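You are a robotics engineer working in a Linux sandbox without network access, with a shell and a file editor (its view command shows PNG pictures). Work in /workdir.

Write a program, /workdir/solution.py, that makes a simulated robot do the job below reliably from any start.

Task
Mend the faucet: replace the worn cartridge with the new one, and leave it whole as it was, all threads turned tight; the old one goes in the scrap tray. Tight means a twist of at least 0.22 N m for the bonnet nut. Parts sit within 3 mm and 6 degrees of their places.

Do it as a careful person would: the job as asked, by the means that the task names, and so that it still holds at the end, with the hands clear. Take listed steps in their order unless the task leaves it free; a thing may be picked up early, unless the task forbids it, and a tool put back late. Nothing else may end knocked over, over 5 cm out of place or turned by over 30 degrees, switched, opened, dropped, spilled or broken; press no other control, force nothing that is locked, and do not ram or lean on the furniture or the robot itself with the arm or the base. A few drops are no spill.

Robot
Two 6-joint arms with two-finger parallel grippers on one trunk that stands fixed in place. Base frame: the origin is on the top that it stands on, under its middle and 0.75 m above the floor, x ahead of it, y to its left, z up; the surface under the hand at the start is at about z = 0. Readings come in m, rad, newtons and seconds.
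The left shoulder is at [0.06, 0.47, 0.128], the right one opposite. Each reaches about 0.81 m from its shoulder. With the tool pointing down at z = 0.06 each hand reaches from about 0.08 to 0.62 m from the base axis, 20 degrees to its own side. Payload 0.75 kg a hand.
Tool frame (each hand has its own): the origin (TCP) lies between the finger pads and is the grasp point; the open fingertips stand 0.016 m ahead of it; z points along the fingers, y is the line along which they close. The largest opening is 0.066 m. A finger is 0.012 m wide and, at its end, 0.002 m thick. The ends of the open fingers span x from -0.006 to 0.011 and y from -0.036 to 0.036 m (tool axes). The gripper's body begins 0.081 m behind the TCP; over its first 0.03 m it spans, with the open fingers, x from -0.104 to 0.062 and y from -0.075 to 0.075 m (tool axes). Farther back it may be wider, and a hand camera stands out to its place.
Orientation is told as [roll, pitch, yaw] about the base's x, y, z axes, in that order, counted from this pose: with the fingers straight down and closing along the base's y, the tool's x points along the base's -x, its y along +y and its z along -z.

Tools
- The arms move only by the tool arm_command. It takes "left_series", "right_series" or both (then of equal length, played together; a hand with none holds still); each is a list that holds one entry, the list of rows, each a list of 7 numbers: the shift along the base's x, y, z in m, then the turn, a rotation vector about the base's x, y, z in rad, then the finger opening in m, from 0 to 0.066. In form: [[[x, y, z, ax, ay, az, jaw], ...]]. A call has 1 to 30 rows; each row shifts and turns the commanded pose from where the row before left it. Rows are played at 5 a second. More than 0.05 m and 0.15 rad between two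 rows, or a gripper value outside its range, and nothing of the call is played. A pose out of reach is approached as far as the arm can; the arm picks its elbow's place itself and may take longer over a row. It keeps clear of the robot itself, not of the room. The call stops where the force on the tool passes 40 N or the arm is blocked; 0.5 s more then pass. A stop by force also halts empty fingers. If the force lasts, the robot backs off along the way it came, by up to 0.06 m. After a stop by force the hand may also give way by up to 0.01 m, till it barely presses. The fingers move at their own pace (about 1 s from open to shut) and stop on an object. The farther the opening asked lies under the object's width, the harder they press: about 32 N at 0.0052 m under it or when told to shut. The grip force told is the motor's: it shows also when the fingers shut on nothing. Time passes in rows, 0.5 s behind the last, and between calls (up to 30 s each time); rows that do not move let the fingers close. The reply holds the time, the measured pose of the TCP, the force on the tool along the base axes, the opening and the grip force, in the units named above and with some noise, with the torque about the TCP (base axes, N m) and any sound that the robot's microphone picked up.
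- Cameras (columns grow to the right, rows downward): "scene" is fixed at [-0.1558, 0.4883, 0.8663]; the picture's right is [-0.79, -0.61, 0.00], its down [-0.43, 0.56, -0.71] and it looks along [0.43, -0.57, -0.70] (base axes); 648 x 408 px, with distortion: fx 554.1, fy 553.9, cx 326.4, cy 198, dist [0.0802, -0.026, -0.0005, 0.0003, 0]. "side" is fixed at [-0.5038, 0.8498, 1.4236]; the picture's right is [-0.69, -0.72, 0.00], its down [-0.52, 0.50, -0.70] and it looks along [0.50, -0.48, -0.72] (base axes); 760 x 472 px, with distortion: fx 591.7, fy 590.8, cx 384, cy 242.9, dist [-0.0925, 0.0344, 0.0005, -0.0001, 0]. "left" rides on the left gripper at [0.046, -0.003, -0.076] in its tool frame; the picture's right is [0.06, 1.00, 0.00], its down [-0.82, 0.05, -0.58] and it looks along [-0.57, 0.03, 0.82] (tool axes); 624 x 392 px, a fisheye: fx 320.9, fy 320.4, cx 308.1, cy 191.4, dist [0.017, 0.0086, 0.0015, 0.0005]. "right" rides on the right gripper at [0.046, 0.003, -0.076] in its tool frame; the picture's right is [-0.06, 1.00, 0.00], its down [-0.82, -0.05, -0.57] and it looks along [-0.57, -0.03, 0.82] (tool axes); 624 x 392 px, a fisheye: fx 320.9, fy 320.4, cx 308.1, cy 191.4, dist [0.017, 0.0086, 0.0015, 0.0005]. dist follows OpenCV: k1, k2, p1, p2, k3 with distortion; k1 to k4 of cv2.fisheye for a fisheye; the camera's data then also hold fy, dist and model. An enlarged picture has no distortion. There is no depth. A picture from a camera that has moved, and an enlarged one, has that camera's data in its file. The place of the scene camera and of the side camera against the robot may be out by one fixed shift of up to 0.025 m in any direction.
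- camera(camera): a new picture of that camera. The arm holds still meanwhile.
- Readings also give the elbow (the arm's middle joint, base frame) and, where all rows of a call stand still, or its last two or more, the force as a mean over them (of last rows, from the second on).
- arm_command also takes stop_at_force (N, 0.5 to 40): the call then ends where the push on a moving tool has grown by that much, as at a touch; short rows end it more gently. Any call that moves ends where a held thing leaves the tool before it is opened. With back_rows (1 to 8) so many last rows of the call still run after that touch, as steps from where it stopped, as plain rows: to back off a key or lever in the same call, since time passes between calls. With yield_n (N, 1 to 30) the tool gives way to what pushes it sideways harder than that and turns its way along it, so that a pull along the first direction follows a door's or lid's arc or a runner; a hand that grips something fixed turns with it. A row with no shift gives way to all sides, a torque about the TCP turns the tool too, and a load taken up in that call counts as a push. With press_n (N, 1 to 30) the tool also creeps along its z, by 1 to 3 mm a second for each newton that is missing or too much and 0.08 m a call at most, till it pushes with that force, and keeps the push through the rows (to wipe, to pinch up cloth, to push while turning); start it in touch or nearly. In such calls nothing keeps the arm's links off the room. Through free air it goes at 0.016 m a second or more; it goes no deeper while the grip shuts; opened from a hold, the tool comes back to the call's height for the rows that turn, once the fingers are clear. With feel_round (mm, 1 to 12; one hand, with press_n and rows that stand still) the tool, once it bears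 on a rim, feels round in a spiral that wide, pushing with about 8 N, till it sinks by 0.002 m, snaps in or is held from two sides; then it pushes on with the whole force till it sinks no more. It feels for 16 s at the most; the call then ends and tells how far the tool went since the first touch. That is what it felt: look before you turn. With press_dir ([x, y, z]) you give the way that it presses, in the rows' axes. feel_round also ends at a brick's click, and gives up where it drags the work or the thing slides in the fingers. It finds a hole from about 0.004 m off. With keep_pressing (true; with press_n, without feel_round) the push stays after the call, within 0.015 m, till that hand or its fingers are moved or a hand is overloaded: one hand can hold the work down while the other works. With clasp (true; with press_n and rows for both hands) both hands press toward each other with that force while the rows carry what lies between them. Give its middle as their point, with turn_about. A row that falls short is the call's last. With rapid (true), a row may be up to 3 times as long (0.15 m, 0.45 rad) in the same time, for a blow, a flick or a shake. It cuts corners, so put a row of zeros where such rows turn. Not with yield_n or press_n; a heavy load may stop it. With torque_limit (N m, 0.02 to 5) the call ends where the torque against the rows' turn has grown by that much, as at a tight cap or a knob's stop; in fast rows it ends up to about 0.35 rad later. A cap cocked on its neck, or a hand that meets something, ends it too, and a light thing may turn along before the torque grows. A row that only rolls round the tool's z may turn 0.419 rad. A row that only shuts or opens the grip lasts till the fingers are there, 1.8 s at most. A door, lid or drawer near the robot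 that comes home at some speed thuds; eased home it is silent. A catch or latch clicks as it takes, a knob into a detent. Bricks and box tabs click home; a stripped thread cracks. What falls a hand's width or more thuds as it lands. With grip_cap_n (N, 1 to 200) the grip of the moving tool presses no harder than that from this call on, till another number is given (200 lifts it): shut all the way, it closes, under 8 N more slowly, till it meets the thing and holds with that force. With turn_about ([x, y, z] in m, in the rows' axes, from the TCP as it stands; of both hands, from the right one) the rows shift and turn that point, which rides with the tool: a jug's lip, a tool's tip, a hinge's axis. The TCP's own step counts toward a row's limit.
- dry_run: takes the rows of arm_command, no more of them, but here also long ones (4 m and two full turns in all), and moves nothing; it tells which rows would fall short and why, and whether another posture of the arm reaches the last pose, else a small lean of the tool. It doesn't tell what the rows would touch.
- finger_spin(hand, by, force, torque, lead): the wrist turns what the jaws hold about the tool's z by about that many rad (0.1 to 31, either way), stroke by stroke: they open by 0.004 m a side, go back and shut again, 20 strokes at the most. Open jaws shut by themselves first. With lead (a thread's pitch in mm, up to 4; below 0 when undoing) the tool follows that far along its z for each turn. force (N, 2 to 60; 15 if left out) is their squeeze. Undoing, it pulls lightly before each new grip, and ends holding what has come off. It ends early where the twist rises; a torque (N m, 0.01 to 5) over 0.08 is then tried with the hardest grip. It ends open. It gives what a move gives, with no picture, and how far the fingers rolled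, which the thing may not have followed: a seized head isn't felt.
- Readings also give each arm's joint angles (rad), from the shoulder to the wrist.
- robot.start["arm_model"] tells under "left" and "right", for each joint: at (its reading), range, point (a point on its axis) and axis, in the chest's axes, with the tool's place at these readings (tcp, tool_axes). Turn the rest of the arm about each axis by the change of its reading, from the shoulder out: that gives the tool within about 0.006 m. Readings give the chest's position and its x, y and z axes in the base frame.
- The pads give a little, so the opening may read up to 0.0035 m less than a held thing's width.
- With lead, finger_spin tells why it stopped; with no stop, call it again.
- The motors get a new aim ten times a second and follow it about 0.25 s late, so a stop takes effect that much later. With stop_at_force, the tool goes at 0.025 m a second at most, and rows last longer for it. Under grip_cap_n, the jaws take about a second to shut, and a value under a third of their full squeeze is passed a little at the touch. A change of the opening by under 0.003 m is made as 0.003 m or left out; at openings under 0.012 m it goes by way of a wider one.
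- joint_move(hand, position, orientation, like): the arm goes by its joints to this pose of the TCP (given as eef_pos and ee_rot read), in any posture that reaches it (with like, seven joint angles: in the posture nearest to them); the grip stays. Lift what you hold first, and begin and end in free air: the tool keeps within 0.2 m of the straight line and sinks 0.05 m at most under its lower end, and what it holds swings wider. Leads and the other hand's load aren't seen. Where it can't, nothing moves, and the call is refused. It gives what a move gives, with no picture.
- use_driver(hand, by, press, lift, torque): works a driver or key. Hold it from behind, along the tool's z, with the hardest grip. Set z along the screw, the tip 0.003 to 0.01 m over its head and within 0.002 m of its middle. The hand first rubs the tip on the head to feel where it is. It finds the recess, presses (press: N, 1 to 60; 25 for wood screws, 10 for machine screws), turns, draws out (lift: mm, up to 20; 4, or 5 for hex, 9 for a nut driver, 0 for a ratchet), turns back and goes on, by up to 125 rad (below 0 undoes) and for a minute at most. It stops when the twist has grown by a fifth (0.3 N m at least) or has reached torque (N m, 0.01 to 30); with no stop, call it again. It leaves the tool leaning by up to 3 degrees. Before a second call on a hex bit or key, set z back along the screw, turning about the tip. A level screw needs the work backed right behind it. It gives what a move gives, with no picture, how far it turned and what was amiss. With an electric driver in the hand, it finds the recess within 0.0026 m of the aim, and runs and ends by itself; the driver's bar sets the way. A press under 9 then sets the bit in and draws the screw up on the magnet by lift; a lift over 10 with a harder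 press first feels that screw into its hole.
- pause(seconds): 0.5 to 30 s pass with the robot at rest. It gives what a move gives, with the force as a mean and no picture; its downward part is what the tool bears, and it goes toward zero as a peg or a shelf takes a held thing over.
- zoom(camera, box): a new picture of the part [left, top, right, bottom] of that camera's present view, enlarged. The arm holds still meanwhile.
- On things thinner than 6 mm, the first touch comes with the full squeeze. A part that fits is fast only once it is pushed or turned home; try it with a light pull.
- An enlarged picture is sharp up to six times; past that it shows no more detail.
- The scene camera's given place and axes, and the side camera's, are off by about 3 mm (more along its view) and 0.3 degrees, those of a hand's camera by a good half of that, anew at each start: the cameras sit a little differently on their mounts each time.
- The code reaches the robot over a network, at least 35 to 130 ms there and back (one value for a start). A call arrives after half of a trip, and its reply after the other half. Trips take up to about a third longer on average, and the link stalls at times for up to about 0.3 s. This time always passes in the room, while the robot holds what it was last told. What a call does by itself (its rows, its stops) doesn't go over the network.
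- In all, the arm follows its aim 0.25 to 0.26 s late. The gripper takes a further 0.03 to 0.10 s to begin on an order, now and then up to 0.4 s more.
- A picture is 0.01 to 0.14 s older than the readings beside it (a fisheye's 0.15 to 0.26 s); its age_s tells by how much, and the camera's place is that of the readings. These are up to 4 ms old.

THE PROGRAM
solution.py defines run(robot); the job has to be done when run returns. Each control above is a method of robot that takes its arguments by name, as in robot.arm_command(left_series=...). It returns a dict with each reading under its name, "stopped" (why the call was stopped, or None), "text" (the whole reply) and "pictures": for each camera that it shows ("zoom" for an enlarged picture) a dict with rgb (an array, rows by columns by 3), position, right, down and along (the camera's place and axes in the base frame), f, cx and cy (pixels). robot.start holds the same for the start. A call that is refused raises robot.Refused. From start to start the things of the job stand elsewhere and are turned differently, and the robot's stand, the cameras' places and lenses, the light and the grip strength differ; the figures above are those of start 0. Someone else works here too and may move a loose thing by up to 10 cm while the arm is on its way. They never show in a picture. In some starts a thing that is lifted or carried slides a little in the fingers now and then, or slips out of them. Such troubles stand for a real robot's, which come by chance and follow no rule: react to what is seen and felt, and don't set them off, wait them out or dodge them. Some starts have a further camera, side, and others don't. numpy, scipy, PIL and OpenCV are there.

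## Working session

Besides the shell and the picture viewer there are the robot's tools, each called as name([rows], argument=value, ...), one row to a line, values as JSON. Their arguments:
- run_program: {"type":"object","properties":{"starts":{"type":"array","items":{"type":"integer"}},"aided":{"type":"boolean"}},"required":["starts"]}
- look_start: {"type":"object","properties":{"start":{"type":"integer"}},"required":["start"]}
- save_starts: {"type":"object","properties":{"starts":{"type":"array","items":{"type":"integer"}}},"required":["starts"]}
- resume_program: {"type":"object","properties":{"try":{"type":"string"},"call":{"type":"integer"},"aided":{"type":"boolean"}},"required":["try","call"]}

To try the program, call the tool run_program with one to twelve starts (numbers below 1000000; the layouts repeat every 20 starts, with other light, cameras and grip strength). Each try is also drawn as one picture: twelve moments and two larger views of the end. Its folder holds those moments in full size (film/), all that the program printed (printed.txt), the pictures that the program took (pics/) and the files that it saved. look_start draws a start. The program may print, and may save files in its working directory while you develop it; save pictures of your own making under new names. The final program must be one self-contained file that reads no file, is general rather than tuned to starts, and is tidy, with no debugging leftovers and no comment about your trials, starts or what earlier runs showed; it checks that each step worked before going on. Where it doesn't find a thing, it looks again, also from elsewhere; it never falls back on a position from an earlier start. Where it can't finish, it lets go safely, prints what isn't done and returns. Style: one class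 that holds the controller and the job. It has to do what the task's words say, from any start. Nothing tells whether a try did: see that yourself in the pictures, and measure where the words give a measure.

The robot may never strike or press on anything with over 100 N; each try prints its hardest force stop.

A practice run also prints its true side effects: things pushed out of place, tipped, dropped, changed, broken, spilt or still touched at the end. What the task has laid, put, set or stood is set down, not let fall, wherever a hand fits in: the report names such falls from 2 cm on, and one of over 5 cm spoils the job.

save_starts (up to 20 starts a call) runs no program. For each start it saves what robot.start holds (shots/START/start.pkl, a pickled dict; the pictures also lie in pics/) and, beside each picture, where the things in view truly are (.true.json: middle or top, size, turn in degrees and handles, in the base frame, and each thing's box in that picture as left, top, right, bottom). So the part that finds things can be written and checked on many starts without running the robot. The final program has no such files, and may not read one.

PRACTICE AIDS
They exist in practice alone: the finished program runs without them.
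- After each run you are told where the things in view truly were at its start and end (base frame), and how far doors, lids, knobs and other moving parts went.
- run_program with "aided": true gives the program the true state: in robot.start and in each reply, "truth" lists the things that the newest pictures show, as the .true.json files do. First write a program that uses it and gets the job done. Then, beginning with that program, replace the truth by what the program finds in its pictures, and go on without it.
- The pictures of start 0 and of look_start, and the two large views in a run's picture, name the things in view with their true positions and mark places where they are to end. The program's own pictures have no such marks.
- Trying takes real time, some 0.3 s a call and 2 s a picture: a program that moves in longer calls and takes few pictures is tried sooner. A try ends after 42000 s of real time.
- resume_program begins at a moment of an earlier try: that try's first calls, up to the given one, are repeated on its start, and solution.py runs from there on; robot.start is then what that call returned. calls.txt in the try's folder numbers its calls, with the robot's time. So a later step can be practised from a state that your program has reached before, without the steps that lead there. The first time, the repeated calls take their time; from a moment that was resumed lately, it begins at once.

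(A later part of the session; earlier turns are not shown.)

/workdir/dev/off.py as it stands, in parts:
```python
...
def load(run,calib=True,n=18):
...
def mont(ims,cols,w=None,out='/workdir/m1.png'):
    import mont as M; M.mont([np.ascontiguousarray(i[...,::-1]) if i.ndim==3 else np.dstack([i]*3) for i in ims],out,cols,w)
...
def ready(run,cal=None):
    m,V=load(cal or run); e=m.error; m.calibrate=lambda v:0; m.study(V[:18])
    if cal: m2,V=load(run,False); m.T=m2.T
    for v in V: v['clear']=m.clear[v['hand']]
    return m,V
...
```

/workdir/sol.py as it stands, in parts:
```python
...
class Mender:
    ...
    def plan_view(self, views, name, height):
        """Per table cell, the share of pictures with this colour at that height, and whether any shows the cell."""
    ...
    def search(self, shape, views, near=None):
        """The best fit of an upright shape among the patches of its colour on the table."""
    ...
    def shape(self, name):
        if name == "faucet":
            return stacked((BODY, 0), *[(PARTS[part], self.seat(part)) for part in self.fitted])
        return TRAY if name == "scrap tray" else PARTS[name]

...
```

```bash
cd /workdir && sed -n 420,900p sol.py
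```

```text
                count += len(points)
        return total / count

    def refine(self, shape, views, place, axes, free, frame=np.eye(3)):
        """Pulls the shape's edges onto those in the pictures; free gives the play of the three shifts and turns."""
        offsets, gone = np.arange(-5, 5.1, 0.5), np.zeros(6)
        prior = np.diag((np.array(free) + 1e-7) ** -2)
        eyes = [self.camera_pose(view) for view in views]
        for width in (3, 2, 1.5, 1.2, 1, 1):
            matrix, vector = prior.copy(), -prior @ gone
            for view, eye in zip(views, eyes):
                points, pixels, normals = self.sight(shape, view, place, axes, eye)
                if not len(points):
                    continue
                profile = self.strength(view, pixels + offsets[:, None, None] * normals, normals, 0).clip(0) ** 3
                profile *= np.exp(-0.5 * (offsets / width) ** 2)[:, None]
                weight = profile.sum(0) / (profile.sum(0) + 0.4) / width ** 2
                miss = offsets @ profile / (profile.sum(0) + 1e-9)
                steps = np.concatenate([frame.T[:, None] + 0 * points, np.cross(frame.T[:, None], points)])
                moved = self.pixels(view, (place + points + 1e-5 * steps - eye[0]) @ eye[1])
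                slope = ((moved - pixels) * normals).sum(2) / 1e-5
                matrix += 0.2 * slope * weight @ slope.T
                vector += 0.3 * slope @ (weight * miss)
            step = np.linalg.solve(matrix, vector)
            place, axes, gone = place + frame @ step[:3], rot(frame @ step[3:]) @ axes, gone + step
        return place, axes, self.scan(shape, views, place, axes, np.zeros((1, 3)), 0.7)[0]

    def colour(self, view, name):
        """Where the picture has this colour, judged against the colour of the table."""
        tone = np.log(cv2.blur(view["rgb"], (3, 3)) + 8.0) - np.log(self.table_tone[view["hand"]] + 8.0)
        red, yellow, light = tone[..., 0] - tone[..., 1], tone[..., 1] - tone[..., 2], tone[..., 1]
        table = (abs(red) < 0.06) & (abs(yellow) < 0.09) & (light > -0.55) & (light < 0.3)
        grey = (red + yellow < -0.04) & (red + yellow > -0.5) & (light < -0.4) & (light > -1.3)
        return {"table": table, "grey": grey, "other": ~table & ~grey,
                "wood": (red > 0.08) & (red < 0.55) & (yellow > 0.08) & (yellow < 0.7),
                "red": (red > 0.5) & (yellow < 0.3), "blue": red + yellow < -0.55,
                "brass": (yellow > 0.45) & (red < 0.55)}[name].astype(np.float32)

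    def plan_view(self, views, name, height):
        """Per table cell, the share of pictures with this colour at that height, and whether any shows the cell."""
        votes, shown = np.zeros((2, *TABLE.shape[:2]))
        for view in views:
            pixels = self.project(view, TABLE + height * UP)
            steep = unit(self.camera_pose(view)[0] - TABLE)[..., 2]
            weight = (self.sample(view["clear"], pixels) > 0.99) * (steep > 0.45) * steep ** 2
            votes += weight * self.sample(self.colour(view, name), pixels)
            shown += weight
        return votes / (shown + 1e-6), shown > 0

    def match(self, shape, views, place, yaws, reach):
        """The best fit of an upright shape within reach of a place: place, yaw and edge strength."""
        near = np.median([np.linalg.norm(self.camera_pose(view)[0] - place) for view in views])
        shifts = lattice(reach, max(near / 110, reach / 9))
        scores = np.array([self.scan(shape, views, place, rot(yaw * UP), shifts, 2) for yaw in yaws])
        fits = []
        for best in np.argsort(-scores.ravel())[:3]:
            turn, shift = np.unravel_index(best, scores.shape)
            free = [0.004, 0.004, shape.get("sink", 0.001), 0, 0, 0.1 * ("turns" in shape)]
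            fits.append(self.refine(shape, views, place + shifts[shift], rot(yaws[turn] * UP), free))
        place, axes, score = max(fits, key=lambda fit: fit[2])
        return place, heading(axes), score

    def best_views(self, shape, views, place):
        return sorted(views, key=lambda view: -len(self.sight(shape, view, place, np.eye(3))[0])
                      / np.linalg.norm(self.camera_pose(view)[0] - place))[:4]

    def search(self, shape, views, near=None):
        """The best fit of an upright shape among the patches of its colour on the table."""
        ahead, height, radius = shape["patch"]
        share = self.plan_view(views, shape["colour"], height)[0].astype(np.float32)
        rank = cv2.GaussianBlur(share, (0, 0), 0.6 * radius / CELL) - 0.8 * cv2.GaussianBlur(share, (0, 0), 1.2 * radius / CELL)
        if near is not None and shape["colour"] == "other":
            rank[self.distance(near) > 0.14] = 0
        peaks = np.argwhere((rank == cv2.dilate(rank, np.ones((11, 11)))) & (rank > 0.05))
        fits = [(None, 0.0, 0.0)]
        for cell in sorted(map(tuple, peaks), key=lambda cell: -rank[cell])[:4]:
            best = self.best_views(shape, views, TABLE[cell])
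            shifts, tries = lattice(0.024, 0.004), []
            for yaw in np.arange(shape.get("turns", 1)) * np.radians(5):
                origin = TABLE[cell] - ahead * rot(yaw * UP)[:, 0]
                scores = self.scan(shape, best, origin, rot(yaw * UP), shifts, 3)
                tries.append((scores.max(), yaw, origin + shifts[scores.argmax()]))
            for _, yaw, origin in sorted(tries, key=lambda entry: -entry[0])[:4]:
                fits.append(self.match(shape, best, origin, [yaw], 0.006))
        return max(fits, key=lambda fit: fit[2])

    def study(self, views):
        """Learns the arms' errors, the fingers' place in the pictures and the table's colour."""
        agreeing = self.calibrate(views)
        for hand in SIDE:
            own = [view for view in views if view["hand"] == hand]
            light = np.array([cv2.blur(view["rgb"].max(2), (3, 3)) for view in own])
            clear = np.sort(light, 0)[-2] > 0.6 * np.median(light[:, :100])
            self.clear[hand] = cv2.erode(clear.astype(np.float32), np.ones((7, 7)))
            self.table_tone[hand] = np.median([view["rgb"][:110] for view in own], (0, 1, 2))
            for view in own:
                view["clear"] = self.clear[hand]
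        return agreeing

    def survey(self):
        views = []
        for hand in SIDE:
            self.stand_aside(hand)
        for hand, side in SIDE.items():
            for x, y, z, turn, lean in STATIONS:
                self.move(hand, [x, side * y, z], facing(-side * np.radians(turn), np.radians(lean)), rest=2)
                views.append(self.look(hand))
            self.stand_aside(hand)
        return views

    def seat(self, name):
        return PARTS[name]["seat"] + self.slack * (name == "nut")

    def shape(self, name):
        if name == "faucet":
            return stacked((BODY, 0), *[(PARTS[part], self.seat(part)) for part in self.fitted])
        return TRAY if name == "scrap tray" else PARTS[name]

    def gauge(self, views):
        """Takes the heights of both hands from the faucet, which stands on the table."""
        faucet = self.shape("faucet")
        place, yaw, score = self.search(dict(faucet, sink=0.01), views)
        if score < FAINT_FIT:
            raise RuntimeError("the faucet is not to be seen")
        for hand in SIDE:
            own = [view for view in views if view["hand"] == hand]
            self.height_error[hand] += self.refine(faucet, own, place, rot(yaw * UP), [0.002] * 3 + [0, 0, 0.01])[0][2]
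        self.places["faucet"] = place * [1, 1, 0], yaw

    def take_stock(self, views):
        """Finds the things that stand on the table and the free room between them."""
        for name in [name for name, known in self.places.items() if known]:
            shape, (place, yaw), score = self.shape(name), self.places[name], 0.0
            if place is not None:
                found, yaw, score = self.match(shape, self.best_views(shape, views, place), place, [yaw], 0.008)
            if score < GOOD_FIT:
                found, yaw, score = self.search(shape, views, place)
            note("stock", name, found, round(yaw, 2), round(score, 2))
            if score > FAINT_FIT:
                self.places[name] = found * [1, 1, 0], yaw
            elif name in PARTS:
                self.places[name] = None
            else:
                raise RuntimeError(f"the {name} is not to be seen")

        def clearance(cells):
            return cv2.distanceTransform(np.pad(cells, 1).astype(np.uint8), cv2.DIST_L2, 5)[1:-1, 1:-1] * CELL

        table, grey = (self.plan_view(views, name, 0.002)[0] > share for name, share in (("table", 0.62), ("grey", 0.4)))
        low = table | grey
        for name, (place, _) in filter(lambda item: item[1], self.places.items()):
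            low |= self.distance(place) < {"faucet": 0.145, "scrap tray": 0.09, "lever": 0.08}.get(name, 0.035)
            if name in PARTS and grey[self.distance(place) < 0.045].mean() > 0.4:
                grey |= self.distance(place) < 0.03
                place[2] = TRAY_FLOOR
        low = cv2.morphologyEx(low.astype(np.uint8), cv2.MORPH_CLOSE, np.ones((5, 5)))
        self.room = {"table": clearance(table), "tray": clearance(grey) - 0.005, "tall": clearance(low)}

    @staticmethod
    def distance(place):
        return np.linalg.norm((TABLE - place)[..., :2], axis=2)

    def parking_spot(self, hand, name):
        """A free place to stand a part, and the yaw of the hand there."""
        flat = np.maximum(self.room["table"], self.room["tray"])
        for other, (place, yaw) in filter(lambda item: item[1], self.places.items()):
            if other in PARTS and other != name:
                flat = np.minimum(flat, self.distance(place) - 0.032)
            if other == "lever" != name:
                flat = np.minimum(flat, self.distance(place - 0.055 * rot(yaw * UP)[:, 0]) - 0.02)
        faucet, arm = self.distance(self.places["faucet"][0]), self.distance(self.shoulder(hand))
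        margin = np.min([flat - 0.05, self.room["tall"] - 0.09, faucet - 0.145, self.distance(np.zeros(3)) - 0.15,
                         arm - 0.21, self.reach(hand, TRANSIT) - arm], 0)
        if name == "lever":
            margin = np.minimum(margin, np.roll(flat, round(0.06 / CELL), 0) - 0.02)
        cell = np.unravel_index((np.minimum(margin, 0.012) - 0.05 * faucet).argmax(), margin.shape)
        note("park", name, round(margin[cell] * 1000))
        return TABLE[cell] + TRAY_FLOOR * UP * (self.room["tray"][cell] > 0)

    def check_hold(self, view):
        """Measures how the part lies in the fingers, and hides both from what else is sought in the picture."""
        hand = view["hand"]
        name, offset, inner = self.held[hand]
        part, (here, axes) = PARTS[name], self.pose(hand)
        bare = dict(view, clear=np.ones_like(view["clear"]))
        shifts = lattice(0.01, 0.002)[:, [0, 2, 1]] @ axes.T
        tries = []
        for tilt in np.radians([0, -9, 9, -18, 18]):
            turn = axes @ rot([0, tilt, 0])
            scores = self.scan(part, [bare], here + turn @ offset, turn @ inner, shifts, 3)
            tries.append((scores.max(), here + turn @ offset + shifts[scores.argmax()], turn @ inner))
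        free = [0.003, 0.001, 0.003, 0.02, 0.08, 0.05 * ("turns" in part)]
        fits = [self.refine(part, [bare], *start, free, axes) for _, *start in sorted(tries, key=lambda entry: -entry[0])[:3]]
        place, turn, score = max(fits, key=lambda fit: fit[2])
        note("hold", name, ((axes.T @ (place - here) - offset) * 1000).round(1), np.degrees(rotvec(axes.T @ turn @ inner.T)).round(1), round(score, 2))
        if score > GOOD_FIT:
            self.held[hand] = name, offset, inner = name, axes.T @ (place - here), axes.T @ turn
        circle = np.array([rot(angle * UP)[:, 0] for angle in np.arange(0, 6.3, 0.4)])
        corners = [(radius + 0.003) * circle + z * UP for radius, *ends in part["solids"] for z in ends]
        corners += [0.005 * circle + end for line in part.get("lines", []) for end in line]
        pixels = self.project(view, here + (offset + np.concatenate(corners) @ inner.T) @ axes.T)
        view["clear"] = cv2.fillConvexPoly(view["clear"].copy(), cv2.convexHull(pixels.astype(np.int32)), 0)
        view["clear"][int(self.project(view, here + 0.014 * axes[:, 2])[1]):] = 0

    def hand_axes(self, hand, name, lean=0.0):
        """The hand's axes over a thing: across the lever's handle, else straight from the shoulder."""
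        place, yaw = self.places[name]
        bearing = self.bearing(hand, place)[0]
        if not lean and (name == "lever" or name == "faucet" and "lever" in self.fitted):
            return facing(yaw if np.cos(yaw - bearing) > -0.85 else yaw + np.pi)
        return facing(bearing, lean)

    def measure(self, name, view, reach):
        """Updates the place of a thing from one picture; False if it is not there."""
        shape, (place, yaw) = self.shape(name), self.places[name]
        found, yaw, score = self.match(shape, [view], place, yaw + np.radians([-4, 0, 4] if "turns" in shape else [0]), reach)
        note(name, (found * 1000).round(1), round(np.degrees(yaw), 1), round(score, 2))
        if score > GOOD_FIT:
            self.places[name] = np.r_[found[:2], place[2]], yaw
        return score > GOOD_FIT

    def find(self, hand, name, axes):
        """Looks at a thing from close by, past what the hand holds, and measures where it stands."""
        place = self.places[name][0]
        target = place + {"faucet": 0.1, "scrap tray": 0.02}.get(name, PARTS.get(name, {}).get("grip")) * UP
        height = target[2] + 0.065 if name in PARTS else TRANSIT
        over = target + axes[:, 2] * (height - target[2]) / axes[2, 2]
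        if hand in self.held:
            over = min((over + way * axes[:, 1] for way in (-0.06, 0.06)), key=lambda spot: self.bearing(hand, spot)[1])
        self.travel(hand, over, axes)
        view = self.look(hand)
        if not self.measure(name, view, 0.012):
            self.stale = True
            raise RuntimeError(f"the {name} is not where it stood")
        return view

    # ---- handling ----

    def close_on(self, hand, name, place, yaw, axes):
        """Lowers the open fingers round an upright part and grips it."""
        part = PARTS[name]
        goal = place + part["grip"] * UP - 0.012 * np.hypot(*axes[:2, 2]) * axes[:, 2]
        for _ in range(3):
            if self.pose(hand)[0][2] < goal[2] + 0.004:
                self.steer(hand, goal + 0.008 * UP, axes, 0.008)
                self.steer(hand, goal + 0.008 * UP, axes, 0.004)
            reached = self.descend(hand, goal, axes)
            miss = axes.T @ (self.pose(hand)[0] - goal)
            note("miss", (miss * 1000).round(1), reached)
            if reached and abs(miss[0]) < 0.0018:
                break
        width = self.grip(hand, 0.0) if reached else 0.0
        if abs(width - part["width"]) > 0.002:
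            raise RuntimeError(f"the fingers did not close on the {name}")
        here, turn = self.pose(hand)
        return name, turn.T @ (place - here) * [1, 0, 1] + [0, 1, 0] * (turn.T @ (place - goal)), turn.T @ rot(yaw * UP)

    def take(self, hand, name, lean=0.0):
        """Finds a part, on the faucet or standing loose, and grips it."""
        thing = "faucet" if name in self.fitted else name
        self.find(hand, thing, self.hand_axes(hand, thing, lean))
        place, yaw = self.places[thing]
        place, axes = place + self.seat(name) * UP * (thing == "faucet"), self.hand_axes(hand, thing, lean)
        self.move(hand, place + (PARTS[name]["grip"] + 0.035) * UP - 0.012 * np.sin(lean) * axes[:, 2], axes)
        return self.close_on(hand, name, place, yaw, axes)

    def hand_for(self, hand, place, yaw):
        """The tool pose that stands the held part upright at a place; a round part takes the yaw that suits the arm."""
        name, offset, inner = self.held[hand]
        if "turns" not in PARTS[name]:
            yaw = self.bearing(hand, place)[0] - heading(inner.T)
        axes = rot(yaw * UP) @ inner.T
        return place - axes @ offset, axes

    def relieve(self, hand):
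        """Takes the push off what the hand bears on."""
        for _ in range(10):
            if self.force(hand) < 5:
                break
            self.play(hand, np.clip(self.force(hand) / 5000, 0.0015, 0.004) * UP)

    def let_go(self, hand):
        self.relieve(hand)
        here, axes = self.pose(hand)
        self.held.pop(hand, None)
        self.grip(hand, OPEN)
        for _ in range(4):
            self.steer(hand, here + 0.05 * UP, axes, 0.011)

    def set_down(self, hand, place, yaw):
        name = self.held[hand][0]
        goal, axes = self.hand_for(hand, place, yaw)
        self.travel(hand, goal + 0.04 * UP, axes)
        self.look(hand)
        goal, axes = self.hand_for(hand, place, yaw)
        self.descend(hand, goal - 0.006 * UP, axes)
        here, axes = self.pose(hand)
        rest = here + axes @ self.held[hand][1]
        note("set", (rest * 1000).round(1))
        self.places[name] = np.r_[rest[:2], place[2]], heading(axes @ self.held[hand][2])
        self.let_go(hand)
        self.find(hand, name, axes)

    def pull_off(self, hand, twist=0.0):
        """Draws the held part straight up, twisting it to and fro if it has seals; False if it stays fast."""
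        name = self.held[hand][0]
        start = self.pose(hand)[0]
        for step in range(24):
            turn = twist * (-1) ** step * (0.5 if step == 0 else 1)
            self.play(hand, 0.004 * UP, turn * UP, int(abs(turn) / 0.14) + 1)
            rise = self.pose(hand)[0][2] - start[2]
            if rise > (0.03 if twist else 0.012):
                break
        if self.force(hand) < -13:
            self.play(hand, -(rise + 0.012) * UP, rows=8)
            return False
        self.fitted.remove(name)
        axes = self.pose(hand)[1]
        while rise < PARTS[name]["clear"]:
            rise += 0.012
            self.steer(hand, start + rise * UP, axes, 0.012)
        return True

    def put_on(self, hand):
        """Lowers the held part onto the faucet, feels for its seat and pushes it home."""
        name = self.held[hand][0]
        part = PARTS[name]
        self.find(hand, "faucet", self.hand_for(hand, *self.places["faucet"])[1])
        place, yaw = self.places["faucet"]
        goal, axes = self.hand_for(hand, place + self.seat(name) * UP, yaw)
        self.move(hand, np.r_[goal[:2], TRANSIT - 0.005], axes)
        self.descend(hand, goal, axes)
        for _ in range(3):
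            note("left", ((self.pose(hand)[0] - goal) * 1000).round(1))
            if self.pose(hand)[0][2] - goal[2] < part["guided"]:
                break
            self.play(hand, rest=2, press_n=8, feel_round=4, press_dir=[0.0, 0.0, -1.0])
            goal[:2] = self.pose(hand)[0][:2]
            self.descend(hand, goal, axes)
        else:
            raise RuntimeError(f"the {name} did not find its seat")
        for step in range(30):
            left, force = self.pose(hand)[0][2] - goal[2], self.force(hand)
            if force > part["push"] or left < -0.004:
                break
            self.play(hand, -0.002 * UP, 0.25 * (-1) ** step * UP * (force > 19 and left > 0.003), 2)
        note("home", ((self.pose(hand)[0] - goal) * 1000).round(1))
        self.fitted.append(name)
        del self.places[name]

    def press_lever(self, hand):
        """Presses on the lever's cap with shut fingers until it snaps onto the stem."""
        place, yaw = self.places["faucet"]
        axes, cap = self.hand_axes(hand, "faucet"), place + (self.seat("lever") + 0.0275 + 0.016) * UP
        self.jaw[hand] = 0.0
        self.move(hand, cap + 0.025 * UP, axes, rest=4)
        self.descend(hand, cap - 0.008 * UP, axes)
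        for _ in range(25):
            if self.snapped or self.force(hand) > 34:
                break
            self.steer(hand, cap - 0.02 * UP, axes, 0.002)
        note("pressed", ((self.pose(hand)[0] - cap) * 1000).round(1), self.force(hand), self.snapped)
        self.relieve(hand)
        self.steer(hand, cap + 0.03 * UP, axes, 0.015)
        self.grip(hand, OPEN)

    def regrip_nut(self, hand, wrist):
        """Opens, winds the wrist to this angle and takes a new, centred hold on the nut."""
        self.relieve(hand)
        self.grip(hand, OPEN)
        self.roll(hand, wrist - self.wrist(hand), 0.006)
        self.measure("faucet", self.look(hand), 0.005)
        place, yaw = self.places["faucet"]
        return self.close_on(hand, "nut", place + self.seat("nut") * UP, yaw, facing(heading(self.pose(hand)[1])))

    def turn_nut(self, hand, angle, **options):
        """Turns the gripped nut and follows its thread."""
        before = self.wrist(hand)
        stopped = self.roll(hand, angle, min(angle, 0) * PITCH / (2 * np.pi), **options)
        self.slack = np.clip(self.slack + (self.wrist(hand) - before) * PITCH / (2 * np.pi), 0, THREAD)
        return stopped

    def unscrew(self, hand):
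        for stroke in range(9):
            self.regrip_nut(hand, -2.4)
            self.turn_nut(hand, 4.8)
            if stroke >= 4:
                self.held[hand] = self.regrip_nut(hand, 0.0)
                if self.pull_off(hand):
                    return
                del self.held[hand]
        raise RuntimeError("the nut does not come off")

    def tighten(self, hand):
        """Runs the nut down its thread, slowly near the end, and draws it tight in small steps."""
        drag = 0.08
        for _ in range(9):
            self.regrip_nut(hand, 2.4)
            self.play(hand, -0.002 * UP)
            while self.wrist(hand) > -1.6:
                room, loose = self.wrist(hand) + 2.1, self.slack * 2 * np.pi / PITCH - 0.6
                angle, pace = (min(room, loose), 0.16) if loose > 0.5 else (min(room, 1.15), 0.04)
                if not self.turn_nut(hand, -angle, pace=pace, torque_limit=0.15):
                    drag = np.clip(self.now[hand + "_wrist_torque"][2], 0.05, 0.15)
                    continue
                for step in range(24):
                    self.roll(hand, -0.025, rest=2)
                    twist = self.now[hand + "_wrist_torque"][2] - drag
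                    if twist > 0.35 or step == 23 and twist > 0.27:
                        note("tight", twist, drag, self.slack)
                        self.slack = 0.0
                        return
                    if step > 11 and twist < 0.1:
                        break
        raise RuntimeError("the nut does not get tight")

    # ---- the job ----

    def choose(self, name):
        """The hand for a part and the lean that it needs; the other hand stands aside."""
        faucet = self.places["faucet"][0]
        hand = {"worn cartridge": "right", "new cartridge": "left"}.get(name, "left" if faucet[1] > 0 else "right")
        other = "left" if hand == "right" else "right"
        if self.pose(other)[0][1] * SIDE[other] < 0.45:
            self.stand_aside(other)
        return hand, self.least_lean(hand, faucet) if "cartridge" in name else 0.0

    def remove(self, name):
        hand, lean = self.choose(name)
        if name in self.fitted:
            hold = self.take(hand, name, lean)
            if name == "nut":
                self.unscrew(hand)
            else:
                self.held[hand] = hold
                if not self.pull_off(hand, 0.5 * (name == "worn cartridge")):
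                    del self.held[hand]
                    raise RuntimeError(f"the {name} does not come off")
        if hand not in self.held:
            if self.places[name] is None:
                raise KeyError(name + " lost")
        elif name == "worn cartridge":
            self.find(hand, "scrap tray", self.hand_for(hand, *self.places["scrap tray"])[1])
            self.set_down(hand, self.places["scrap tray"][0] + TRAY_FLOOR * UP, 0.0)
        else:
            self.set_down(hand, self.parking_spot(hand, name), 0.0)

    def inspect(self, hand, name, lean=0.0):
        """How far a fitted part is turned from the faucet; raises if it is not at its seat."""
        view = self.find(hand, "faucet", self.hand_axes(hand, "faucet", lean))
        place, yaw = self.places["faucet"]
        seat = place + self.seat(name) * UP
        found, axes, score = self.refine(PARTS[name], [view], seat, rot(yaw * UP), [0.001, 0.001, 0.004, 0, 0, 0.1 * (name == "lever")])
        note("seated", name, ((found - seat) * 1000).round(1), round(np.degrees(wrap(heading(axes) - yaw)), 1), round(score, 2))
        return wrap(heading(axes) - yaw)

    def fit(self, name):
        hand, lean = self.choose(name)
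        if name not in self.fitted:
            if hand not in self.held:
                if self.places[name] is None:
                    raise KeyError(name + " lost")
                self.held[hand] = self.take(hand, name, lean)
                here, axes = self.pose(hand)
                self.move(hand, here + 0.03 * UP, axes, speed=0.01)
            self.snapped = False
            self.put_on(hand)
            if name == "nut":
                del self.held[hand]
                self.tighten(hand)
            self.let_go(hand)
        self.inspect(hand, name, lean)
        if name == "lever" and not self.snapped:
            self.press_lever(hand)
            self.inspect(hand, name)

    def back_off(self):
        """Frees both hands from what they touch and raises them."""
        for hand in SIDE:
            if hand not in self.held and self.jaw[hand] < OPEN:
                self.let_go(hand)
```

```bash
cd /workdir && sed -n 900,940p sol.py; echo ------; cat dev/hook.py; echo ------; cat dev/d4.py; echo -----; cat dev/off.py; cat mk.sh; ls dev runs
```

```text
                self.let_go(hand)
            here, axes = self.pose(hand)
            for _ in range(12):
                if self.pose(hand)[0][2] > TRANSIT - 0.015:
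                    break
                self.steer(hand, np.r_[here[:2], TRANSIT], axes, 0.02)

    def attempt(self, step, *arguments):
        for _ in range(5):
            try:
                if self.stale:
                    self.take_stock(self.survey())
                    self.stale = False
                return step(*arguments)
            except RuntimeError as trouble:
                print(f"Trying again: {trouble}.")
                note("TROUBLE", trouble)
                self.back_off()
        raise RuntimeError("gave up")

    def work(self):
        views = self.survey()
        note("agree", self.study(views))
        self.gauge(views)
        self.take_stock(views)
        note(self.height_error)
        for name in ("lever", "dome", "nut", "worn cartridge"):
            self.attempt(self.remove, name)
        for name in ("new cartridge", "nut", "dome", "lever"):
            self.attempt(self.fit, name)
        for hand in SIDE:
            self.stand_aside(hand)


def run(robot):
    Mender(robot).work()
------


import pickle as _pk, sys as _sys, io as _io, traceback as _tb, os as _os
np.set_printoptions(precision=4,suppress=True,linewidth=200)
class _Rob:
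    def __init__(s,robot,replay=None):
        s._r=robot; s.Refused=getattr(robot,'Refused',Exception); s.old=[]
        if replay:
            s.old=_pk.load(open(f'/workdir/runs/{replay[0]}/log.pkl','rb'))[:replay[1]+1]
        s.start=s.old[0][2] if s.old else robot.start; s.log=[('start',{},s.start)]; s.m=None
    def __getattr__(s,name):
        def f(**k):
            i=len(s.log)
            if i<len(s.old):
                assert s.old[i][0]==name,f'replay differs at {i}: {s.old[i][0]} vs {name}'
                r=s.old[i][2]
            else: r=getattr(s._r,name)(**k)
            s.log.append((name,k,r))
            if name!='camera' and name!='zoom' and s.m is not None:
                h=k.get('hand') or ('left' if 'left_series' in k else 'right'); o=s.m.now; s.m.now=r
                p,R=s.m.pose(h); s.m.now=o; fr=_sys._getframe(1); st=[]
                while fr and len(st)<4 and fr.f_code.co_name not in('work','run'): st.append(fr.f_code.co_name); fr=fr.f_back
                x=[t for t in r['text'].split('\n') if not t.startswith(('left','right','chest','time','stops so'))]
                s.trace.append(f"{i} {h[0]} {'<'.join(st[1:])} p={(p*1000).round(1)} z={np.degrees(R[:2,2]).round(1)} yaw={np.degrees(np.arctan2(-R[0,1],R[1,1])):.1f} F={r[h+'_ft_force']} Tz={r[h+'_wrist_torque'][2]} o={r[h+'_opening']} {x or ''}")
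            elif s.m is not None:
                s.trace.append(f"{i} cam {k['camera']} "+' '.join(f"|{t['name'].split()[-1] if 'cart' not in t['name'] else t['name'].split()[0]} {[round(c*1000) for c in t['centre']]} {t['yaw']:.0f} {t['tilt']}" for t in r.get('truth',[]) if 'centre' in t and t['name'] in('spare faucet','new cartridge','worn cartridge','trim dome','mixer lever','bonnet nut')))
            return r
        return f
def note(*a): _R.trace.append('    # '+' '.join(str(x) for x in a))
def run(robot):
    global _R
    _R=r=_Rob(robot,REPLAY); r.trace=[]
    m=(Dev if 'Dev' in globals() else Mender)(r); r.m=m
    try: m.work()
    except Exception:
        x=_tb.format_exc().split('\n'); r.trace.append('    # '+'\n'.join(x)); print(len(r.log),x[-2][:150])
    finally:
        _pk.dump(r.log,open('log.pkl','wb')); open('out.txt','w').write('\n'.join(r.trace)+'\n')
------

class Dev(Mender):
    def drop(s,h,place):
        name=s.held[h][0]; p,R=s.pose(h); u=s.rng.random()
        if u>.45:
            q=p+(place-p)*(1 if u>.75 else s.rng.random()); s.travel(h,np.r_[q[:2],.2],R)
            if u>.88: s.move(h,np.r_[q[:2],.14],R)
        else: s.move(h,p+[*s.rng.normal(0,.003,2),s.rng.uniform(0,.03)],R)
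        del s.held[h]; s.grip(h,PARTS[name]['width']+.004); s.grip(h,OPEN); s.places[name]=None; s.back_off()
        note('DROP',name,round(u,2)); V=s.survey()
        T=[t for n,k,r in s.robot.log[-45:] for t in r.get('truth',[]) if name in t['name'] and 'centre' in t]
        if not T: note('GONE',name); return
        c=np.array(T[-1]['centre']); note('AT',name,c,T[-1]['yaw'],T[-1]['tilt'])
        h='left' if c[1]>0 else 'right'; b,d=s.bearing(h,c)
        if d>.53 or d<.15 or c[0]>s.places['faucet'][0][0]+.09 or np.hypot(*c[:2])<.09: return
        for a in (0,2.1,-2.1) if np.hypot(*c[:2])>.15 else (-1.2*SIDE[h]*-1,1.8*SIDE[h]):
            s.travel(h,np.r_[c[:2],.19],facing(b+a)); s.look(h)
        s.stand_aside(h)
    def set_down(s,h,place,yaw): s.drop(h,place)
    def put_on(s,h):
        p,R=s.pose(h); f=s.places['faucet'][0]; s.travel(h,np.r_[(p+(f-p)*s.rng.choice([0,1]))[:2],.2],R); s.drop(h,f); raise KeyError('end')
    def work(s):
        s.rng=np.random.default_rng(int(abs(s.now['right_eef_pos'][0]*1e4+s.now['left_joint angles'][3]*1e6)))
        views=s.survey(); s.study(views); s.gauge(views); s.take_stock(views); note(s.height_error)
        for name in ('lever','dome','nut','worn cartridge'): s.attempt(s.remove,name)
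        s.attempt(s.fit,'new cartridge')
-----
import sys,pickle,time,os; sys.path.insert(0,'/workdir')
from sol import *
import warnings; warnings.simplefilter("ignore"); os.path.exists("/workdir/m1.png") and os.remove("/workdir/m1.png")
np.set_printoptions(precision=4,suppress=True,linewidth=200)
class Fake:
    def __init__(s,st): s.start=st
    def camera(s,camera): return s.r
def load(run,calib=True,n=18):
    L=pickle.load(open(f'/workdir/runs/{run}/log.pkl','rb')); f=Fake(L[0][2]); m=Mender(f); V=[]
    for i,(nm,k,r) in enumerate(L):
        if 'left_eef_pos' in r: m.now=r
        if nm=='camera' and k['camera'] in SIDE:
            f.r=r; v=m.look(k['camera']); v['i']=i; v['now']=m.now; v['truth']={t['name']:t for t in r.get('truth',[]) if 'centre' in t}; V.append(v)
    m.T={t['name']:t for t in L[0][2].get('truth',[]) if 'centre' in t}
    c=f'/workdir/runs/{run}/cal.pkl'
    if calib:
        if os.path.exists(c): m.error=pickle.load(open(c,'rb'))
        else: m.calibrate(V[:n]); pickle.dump(m.error,open(c,'wb'))
    return m,V
def mont(ims,cols,w=None,out='/workdir/m1.png'):
    import mont as M; M.mont([np.ascontiguousarray(i[...,::-1]) if i.ndim==3 else np.dstack([i]*3) for i in ims],out,cols,w)
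def fingers(V):
    for h in SIDE:
        W=[v for v in V[:18] if v['hand']==h]; g=np.array([cv2.blur(v['rgb'].max(2),(3,3)) for v in W]); top=np.sort(g,0)[-2]
        clear=cv2.erode((top>.6*np.median(g[:,:100])).astype(np.float32),np.ones((9,9)))
        for v in V:
            if v['hand']==h and v['now'][h+'_opening']>.06: v['clear']=clear
def draw(m,shape,v,p,R,k=2,pad=15,im=None):
    pts,uv,n=m.sight(shape,v,p,R); im=cv2.resize(v['rgb'],None,fx=k,fy=k,interpolation=cv2.INTER_CUBIC)
    for u in uv: cv2.circle(im,tuple(int(x) for x in ((u+.5)*k-.5)*16),16,(0,255,0),-1,cv2.LINE_AA,4)
    if not len(uv): return im[:50,:50]
    a=((uv.min(0)-pad)*k).clip(0).astype(int); b=((uv.max(0)+pad)*k).astype(int); return im[a[1]:b[1],a[0]:b[0]]
def sq(im,n=300):
    k=n/max(im.shape[:2]); im=cv2.resize(im,None,fx=k,fy=k,interpolation=cv2.INTER_AREA if k<1 else cv2.INTER_CUBIC); o=np.zeros((n,n,3),np.uint8); o[:im.shape[0],:im.shape[1]]=im[:n,:n]; return o
def grid(r,st,dims=(0,1)):
    a=np.arange(-r,r+1e-9,st); g=np.zeros((len(a)**len(dims),3)); g[:,list(dims)]=np.array(list(itertools.product(a,repeat=len(dims)))); return g
def ready(run,cal=None):
    m,V=load(cal or run); e=m.error; m.calibrate=lambda v:0; m.study(V[:18])
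    if cal: m2,V=load(run,False); m.T=m2.T
    for v in V: v['clear']=m.clear[v['hand']]
    return m,V
def ringmap(m,V,poses,rs,zs,solids=[],middle=[]):
    a=np.linspace(0,2*np.pi,90,endpoint=False); out=np.zeros((len(zs),len(rs)))
    for v,(p,R) in zip(V,poses):
        eye,E=m.camera_pose(v)
        for i,z in enumerate(zs):
            P=np.dstack([np.outer(rs,np.cos(a)),np.outer(rs,np.sin(a)),np.full((len(rs),90),z)])+np.r_[middle or [0,0],0]; T=np.c_[-np.sin(a),np.cos(a),0*a]
            u=m.pixels(v,(P@R.T+p-eye)@E); t=unit(m.pixels(v,((P+1e-4*T)@R.T+p-eye)@E)-u); e=m.sample(m.edge_map(v,0),u)*m.sample(v['clear'],u)[...,None]
            out[i]+=(e[...,0]*(t[...,1]**2-t[...,0]**2)-e[...,1]*2*t[...,0]*t[...,1]).mean(1)/len(V)
    return out
def peaks(a,rs,zs,n=8):
    a=a.astype(np.float32); pk=np.argwhere(a==cv2.dilate(a,np.ones((7,5)))); pk=sorted(map(tuple,pk),key=lambda c:-a[c])[:n]
    return ' '.join(f'({rs[j]*1000:.1f},{zs[i]*1000:.1f}):{a[i,j]:.2f}' for i,j in pk)
def heat(a,n=400): return sq(np.dstack([(a[::-1]/a.max()*255).clip(0).astype(np.uint8)]*3),n)
def full(run):
    import re
    m,V=ready(run); L=open(f'/workdir/runs/{run}/out.txt').read(); m.text=L
    he=[float(x) for x in re.findall(r"np.float64\(([-\d.e]+)\)",[l for l in L.split('\n') if '#' in l][0])[:2]]
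    m.height_error=dict(zip(SIDE,he)); return m,V
# usage: bash mk.sh [extra.py] [replay tuple]
cat sol.py ${1:-/dev/null} dev/hook.py > solution.py; echo "REPLAY=${2:-None}" >> solution.py
dev:
calib.py
d1.py
d2.py
d3.py
d4.py
e1.py
e10.py
e11.py
e2.py
e3.py
e4.py
e5.py
e6.py
e7.py
e8.py
e9.py
fitk.py
fr.py
fr2.py
fr3.py
holds.py
hook.py
kin.py
leaf.py
lib0.py
lib1.py
notes.sh
off.py
plot.py
pnp.py
press.py
sc.py
sol_v1.py
t1.py
t10.py
t11.py
t12.py
t13.py
t2.py
t3.py
t4.py
t5.py
t6.py
t7.py
t8.py
t9.py
tmpl.png

runs:
002_start0
003_start0
004_start0
004_start13
004_start4
005_start0
006_start0
007_start0
008_start0
009_start0
010_start0
011_start0
012_start0
013_start0
014_start0
015_start0
015_start16
015_start3
015_start9
016_start0
016_start3
016_start9
017_start9
018_start0
018_start16
018_start9
019_start21
019_start22
019_start24
019_start25
019_start26
019_start27
019_start28
019_start3
019_start30
019_start31
019_start32
019_start33
020_start22
021_start22
022_start13
022_start34
022_start35
022_start4
022_start6
022_start7
```

```bash
cd /workdir && ls runs/022_start6 runs/022_start6/*/ | head -60; cat runs/022_start6/out.txt | cut -c1-250 | head; cat runs/022_start6/printed.txt | tail -20
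```

```text
runs/022_start6:
calls.txt
film
film.png
log.pkl
out.txt
pics
printed.txt
solution.py

runs/022_start6/film/:
00_0s.png
01_6s.png
02_13s.png
03_13s.png
04_18s.png
05_25s.png
06_30s.png
07_37s.png
08_45s.png
09_45s.png
10_52s.png
11_57s.png

runs/022_start6/pics/:
000_left.json
000_left.png
000_right.json
000_right.png
000_scene.json
000_scene.png
000_side.json
000_side.png
005_left.json
005_left.png
007_left.json
007_left.png
009_left.json
009_left.png
012_left.json
012_left.png
014_left.json
014_left.png
017_left.json
017_left.png
019_left.json
019_left.png
021_left.json
021_left.png
024_left.json
024_left.png
029_right.json
029_right.png
031_right.json
031_right.png
034_right.json
034_right.png
036_right.json
036_right.png
038_right.json
1 l move<travel<stand_aside p=[243.8 482.5 284.2] z=[ 0.2 -0. ] yaw=0.0 F=[3.5, -0.3, 3.3] Tz=0.02 o=0.0661 
2 r move<travel<stand_aside p=[ 242.5 -481.4  283.7] z=[0.6 0.1] yaw=-0.2 F=[6.2, 0.4, 3.0] Tz=0.0 o=0.0661 
3 l move<survey p=[145.7 321.  276.9] z=[-14.6   0.6] yaw=-0.0 F=[-2.9, 2.5, -3.6] Tz=-0.06 o=0.0661 
4 cam left |faucet [296, -104, 50] -114 0 |new [348, 100, 42] 136 0 |dome [323, -116, 105] -114 0 |lever [299, -105, 144] -114 0
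5 l move<survey p=[220.1 238.2 241. ] z=[23.4 -4.4] yaw=-10.3 F=[0.7, -0.6, 3.6] Tz=0.09 o=0.0661 
6 cam left |faucet [296, -104, 50] -114 0 |new [348, 100, 42] 136 0 |dome [323, -116, 105] -114 0 |lever [299, -105, 144] -114 0
7 l move<survey p=[309.  320.3 247. ] z=[-0.3 -0.2] yaw=-54.9 F=[-3.7, 1.2, -3.9] Tz=0.0 o=0.0661 
8 cam left |faucet [296, -104, 50] -114 0 |new [348, 100, 42] 136 0 |dome [323, -116, 105] -114 0 |lever [299, -105, 144] -114 0
9 l move<survey p=[241.9 219.2 291.2] z=[-0.6 -0.1] yaw=-95.0 F=[-2.2, 4.4, -3.2] Tz=-0.02 o=0.0661 
10 cam left |faucet [296, -104, 50] -114 0 |new [348, 100, 42] 136 0 |dome [323, -116, 105] -114 0 |lever [299, -105, 144] -114 0
43 RuntimeError: the faucet is not to be seen
```

```bash
cd /workdir && grep '#' runs/022_start6/out.txt | head -5 | cut -c1-200; cat > dev/t14.py <<'E'
from off import *
import sol; sol.note=print
m,V=ready(sys.argv[1]); print(m.error, m.table_tone)
T=m.T['spare faucet'] if 'spare faucet' in m.T else None; print({k:(v['centre'],v['yaw']) for k,v in m.T.items()})
sh=dict(m.shape('faucet'),sink=0.01)
print(m.search(sh,V[:18]))
share=m.plan_view(V[:18],'wood',0.024)[0]
mont([v['rgb'] for v in V[:18:2]]+[np.dstack([(share*255).astype(np.uint8)]*3)],4,400)
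E
cd dev && python3 t14.py 022_start6
```

```text
    # Traceback (most recent call last):
{'left': array([ 0.0179, -0.0036,  0.0035, -0.0105, -0.0368,  0.0046, -0.0019,  0.0003,  0.0007, -0.0003, -0.0003, -0.    ]), 'right': array([-0.0208, -0.0074,  0.0038,  0.0174,  0.0398,  0.0247,  0.0001,  0.0006,  0.0003, -0.0009, -0.001 , -0.    ])} {'left': array([222., 211., 188.]), 'right': array([204., 203., 181.])}Traceback (most recent call last):
  File "/workdir/dev/t14.py", line 4, in <module>
    T=m.T['spare faucet'] if 'spare faucet' in m.T else None; print({k:(v['centre'],v['yaw']) for k,v in m.T.items()})
                                                                                    ~^^^^^^^
KeyError: 'yaw'
```

View /workdir/m1.png

```text
The path /workdir/m1.png does not exist. Please provide a valid path.
```

```bash
cd /workdir/dev && sed -i "s/v\['yaw'\]/v.get('yaw')/" t14.py && python3 t14.py 022_start6
```

```text
{'left': array([ 0.0179, -0.0036,  0.0035, -0.0105, -0.0368,  0.0046, -0.0019,  0.0003,  0.0007, -0.0003, -0.0003, -0.    ]), 'right': array([-0.0208, -0.0074,  0.0038,  0.0174,  0.0398,  0.0247,  0.0001,  0.0006,  0.0003, -0.0009, -0.001 , -0.    ])} {'left': array([222., 211., 188.]), 'right': array([204., 203., 181.])}
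{'spare faucet': ([0.296, -0.104, 0.05], -114.0), 'new cartridge': ([0.348, 0.1, 0.042], 136.0), 'trim dome': ([0.323, -0.116, 0.105], -114.0), 'mixer lever': ([0.299, -0.105, 0.144], -114.0), 'orange t-shirt': ([0.436, 0.403, 0.036], None), 'washing tub': ([0.445, 0.4, 0.035], -90.0), 'scrap tray': ([0.371, -0.347, 0.013], -85.0), 'faucet leaflet': ([0.579, -0.104, 0.133], -85.0), 'parts tray': ([0.345, 0.153, 0.005], -89.0)}
(array([ 0.4547,  0.3469, -0.002 ]), np.float64(-1.5089147352853438), np.float64(0.11935849877172656))
```

View /workdir/m1.png

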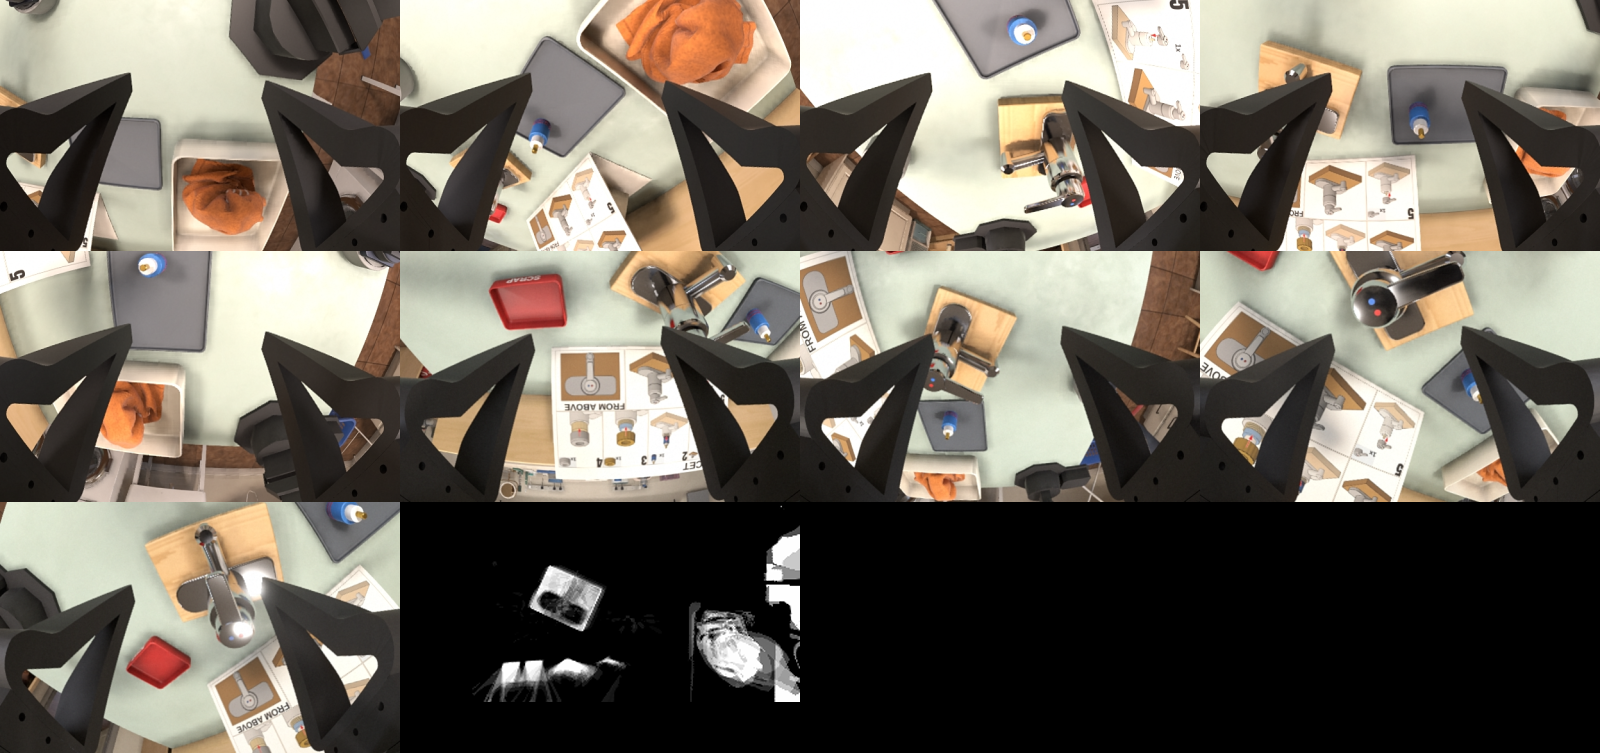

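```bash
cd /workdir && for r in runs/022_start{4,7,13,34,35}; do echo $r; grep -E '# (DROP|AT|GONE|TROUBLE)' $r/out.txt | cut -c1-150; done; cat > dev/t15.py <<'E'
from off import *
ims=[]
for run in sys.argv[1:]:
    m,V=load(run,False)
    L=open(f'/workdir/runs/{run}/out.txt').read().split('\n')
    for k,l in enumerate(L):
        if '# AT' in l:
            cams=[]
            for l2 in L[k+1:]:
                if '#' in l2 or 'stand_aside' in l2: break
                if ' cam ' in l2: cams.append(int(l2.split()[0]))
            ims+=[v['rgb'] for v in V if v['i'] in cams]
print(len(ims)); mont(ims,3,520)
E
cd dev; python3 t15.py 022_start4 022_start7 022_start13 022_start34 022_start35
```

```text
runs/022_start4
    # DROP lever 0.73
    # AT lever [ 0.206 -0.027  0.039] 129.0 176
    # DROP dome 0.35
    # AT dome [ 0.312 -0.076  0.105] -81.0 0
    # TROUBLE the fingers did not close on the nut
    # TROUBLE the fingers did not close on the nut
    # TROUBLE the fingers did not close on the nut
    # TROUBLE the fingers did not close on the nut
    # TROUBLE the fingers did not close on the nut
runs/022_start7
    # DROP lever 0.05
    # AT lever [-0.082 -0.113  0.014] 109.0 175
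    # DROP dome 0.35
    # AT dome [ 0.222 -0.042  0.122] -91.0 36
    # TROUBLE the fingers did not close on the nut
    # TROUBLE the faucet is not where it stood
    # TROUBLE the faucet is not where it stood
    # TROUBLE the faucet is not where it stood
    # TROUBLE the faucet is not where it stood
runs/022_start13
    # DROP lever 0.17
    # AT lever [ 0.096 -0.154  0.014] 94.0 175
    # DROP dome 0.36
    # AT dome [0.288 0.042 0.122] -70.0 36
    # TROUBLE the faucet is not where it stood
    # TROUBLE the faucet is not where it stood
    # TROUBLE the faucet is not where it stood
    # TROUBLE the faucet is not where it stood
    # TROUBLE the faucet is not where it stood
runs/022_start34
    # TROUBLE the lever slipped out of the fingers
runs/022_start35
    # DROP lever 0.17
    # AT lever [ 0.332 -0.038  0.145] -118.0 0
    # TROUBLE the faucet is not where it stood
    # TROUBLE the faucet is not where it stood
    # TROUBLE the faucet is not where it stood
    # TROUBLE the faucet is not where it stood
    # TROUBLE the faucet is not where it stood
20
```

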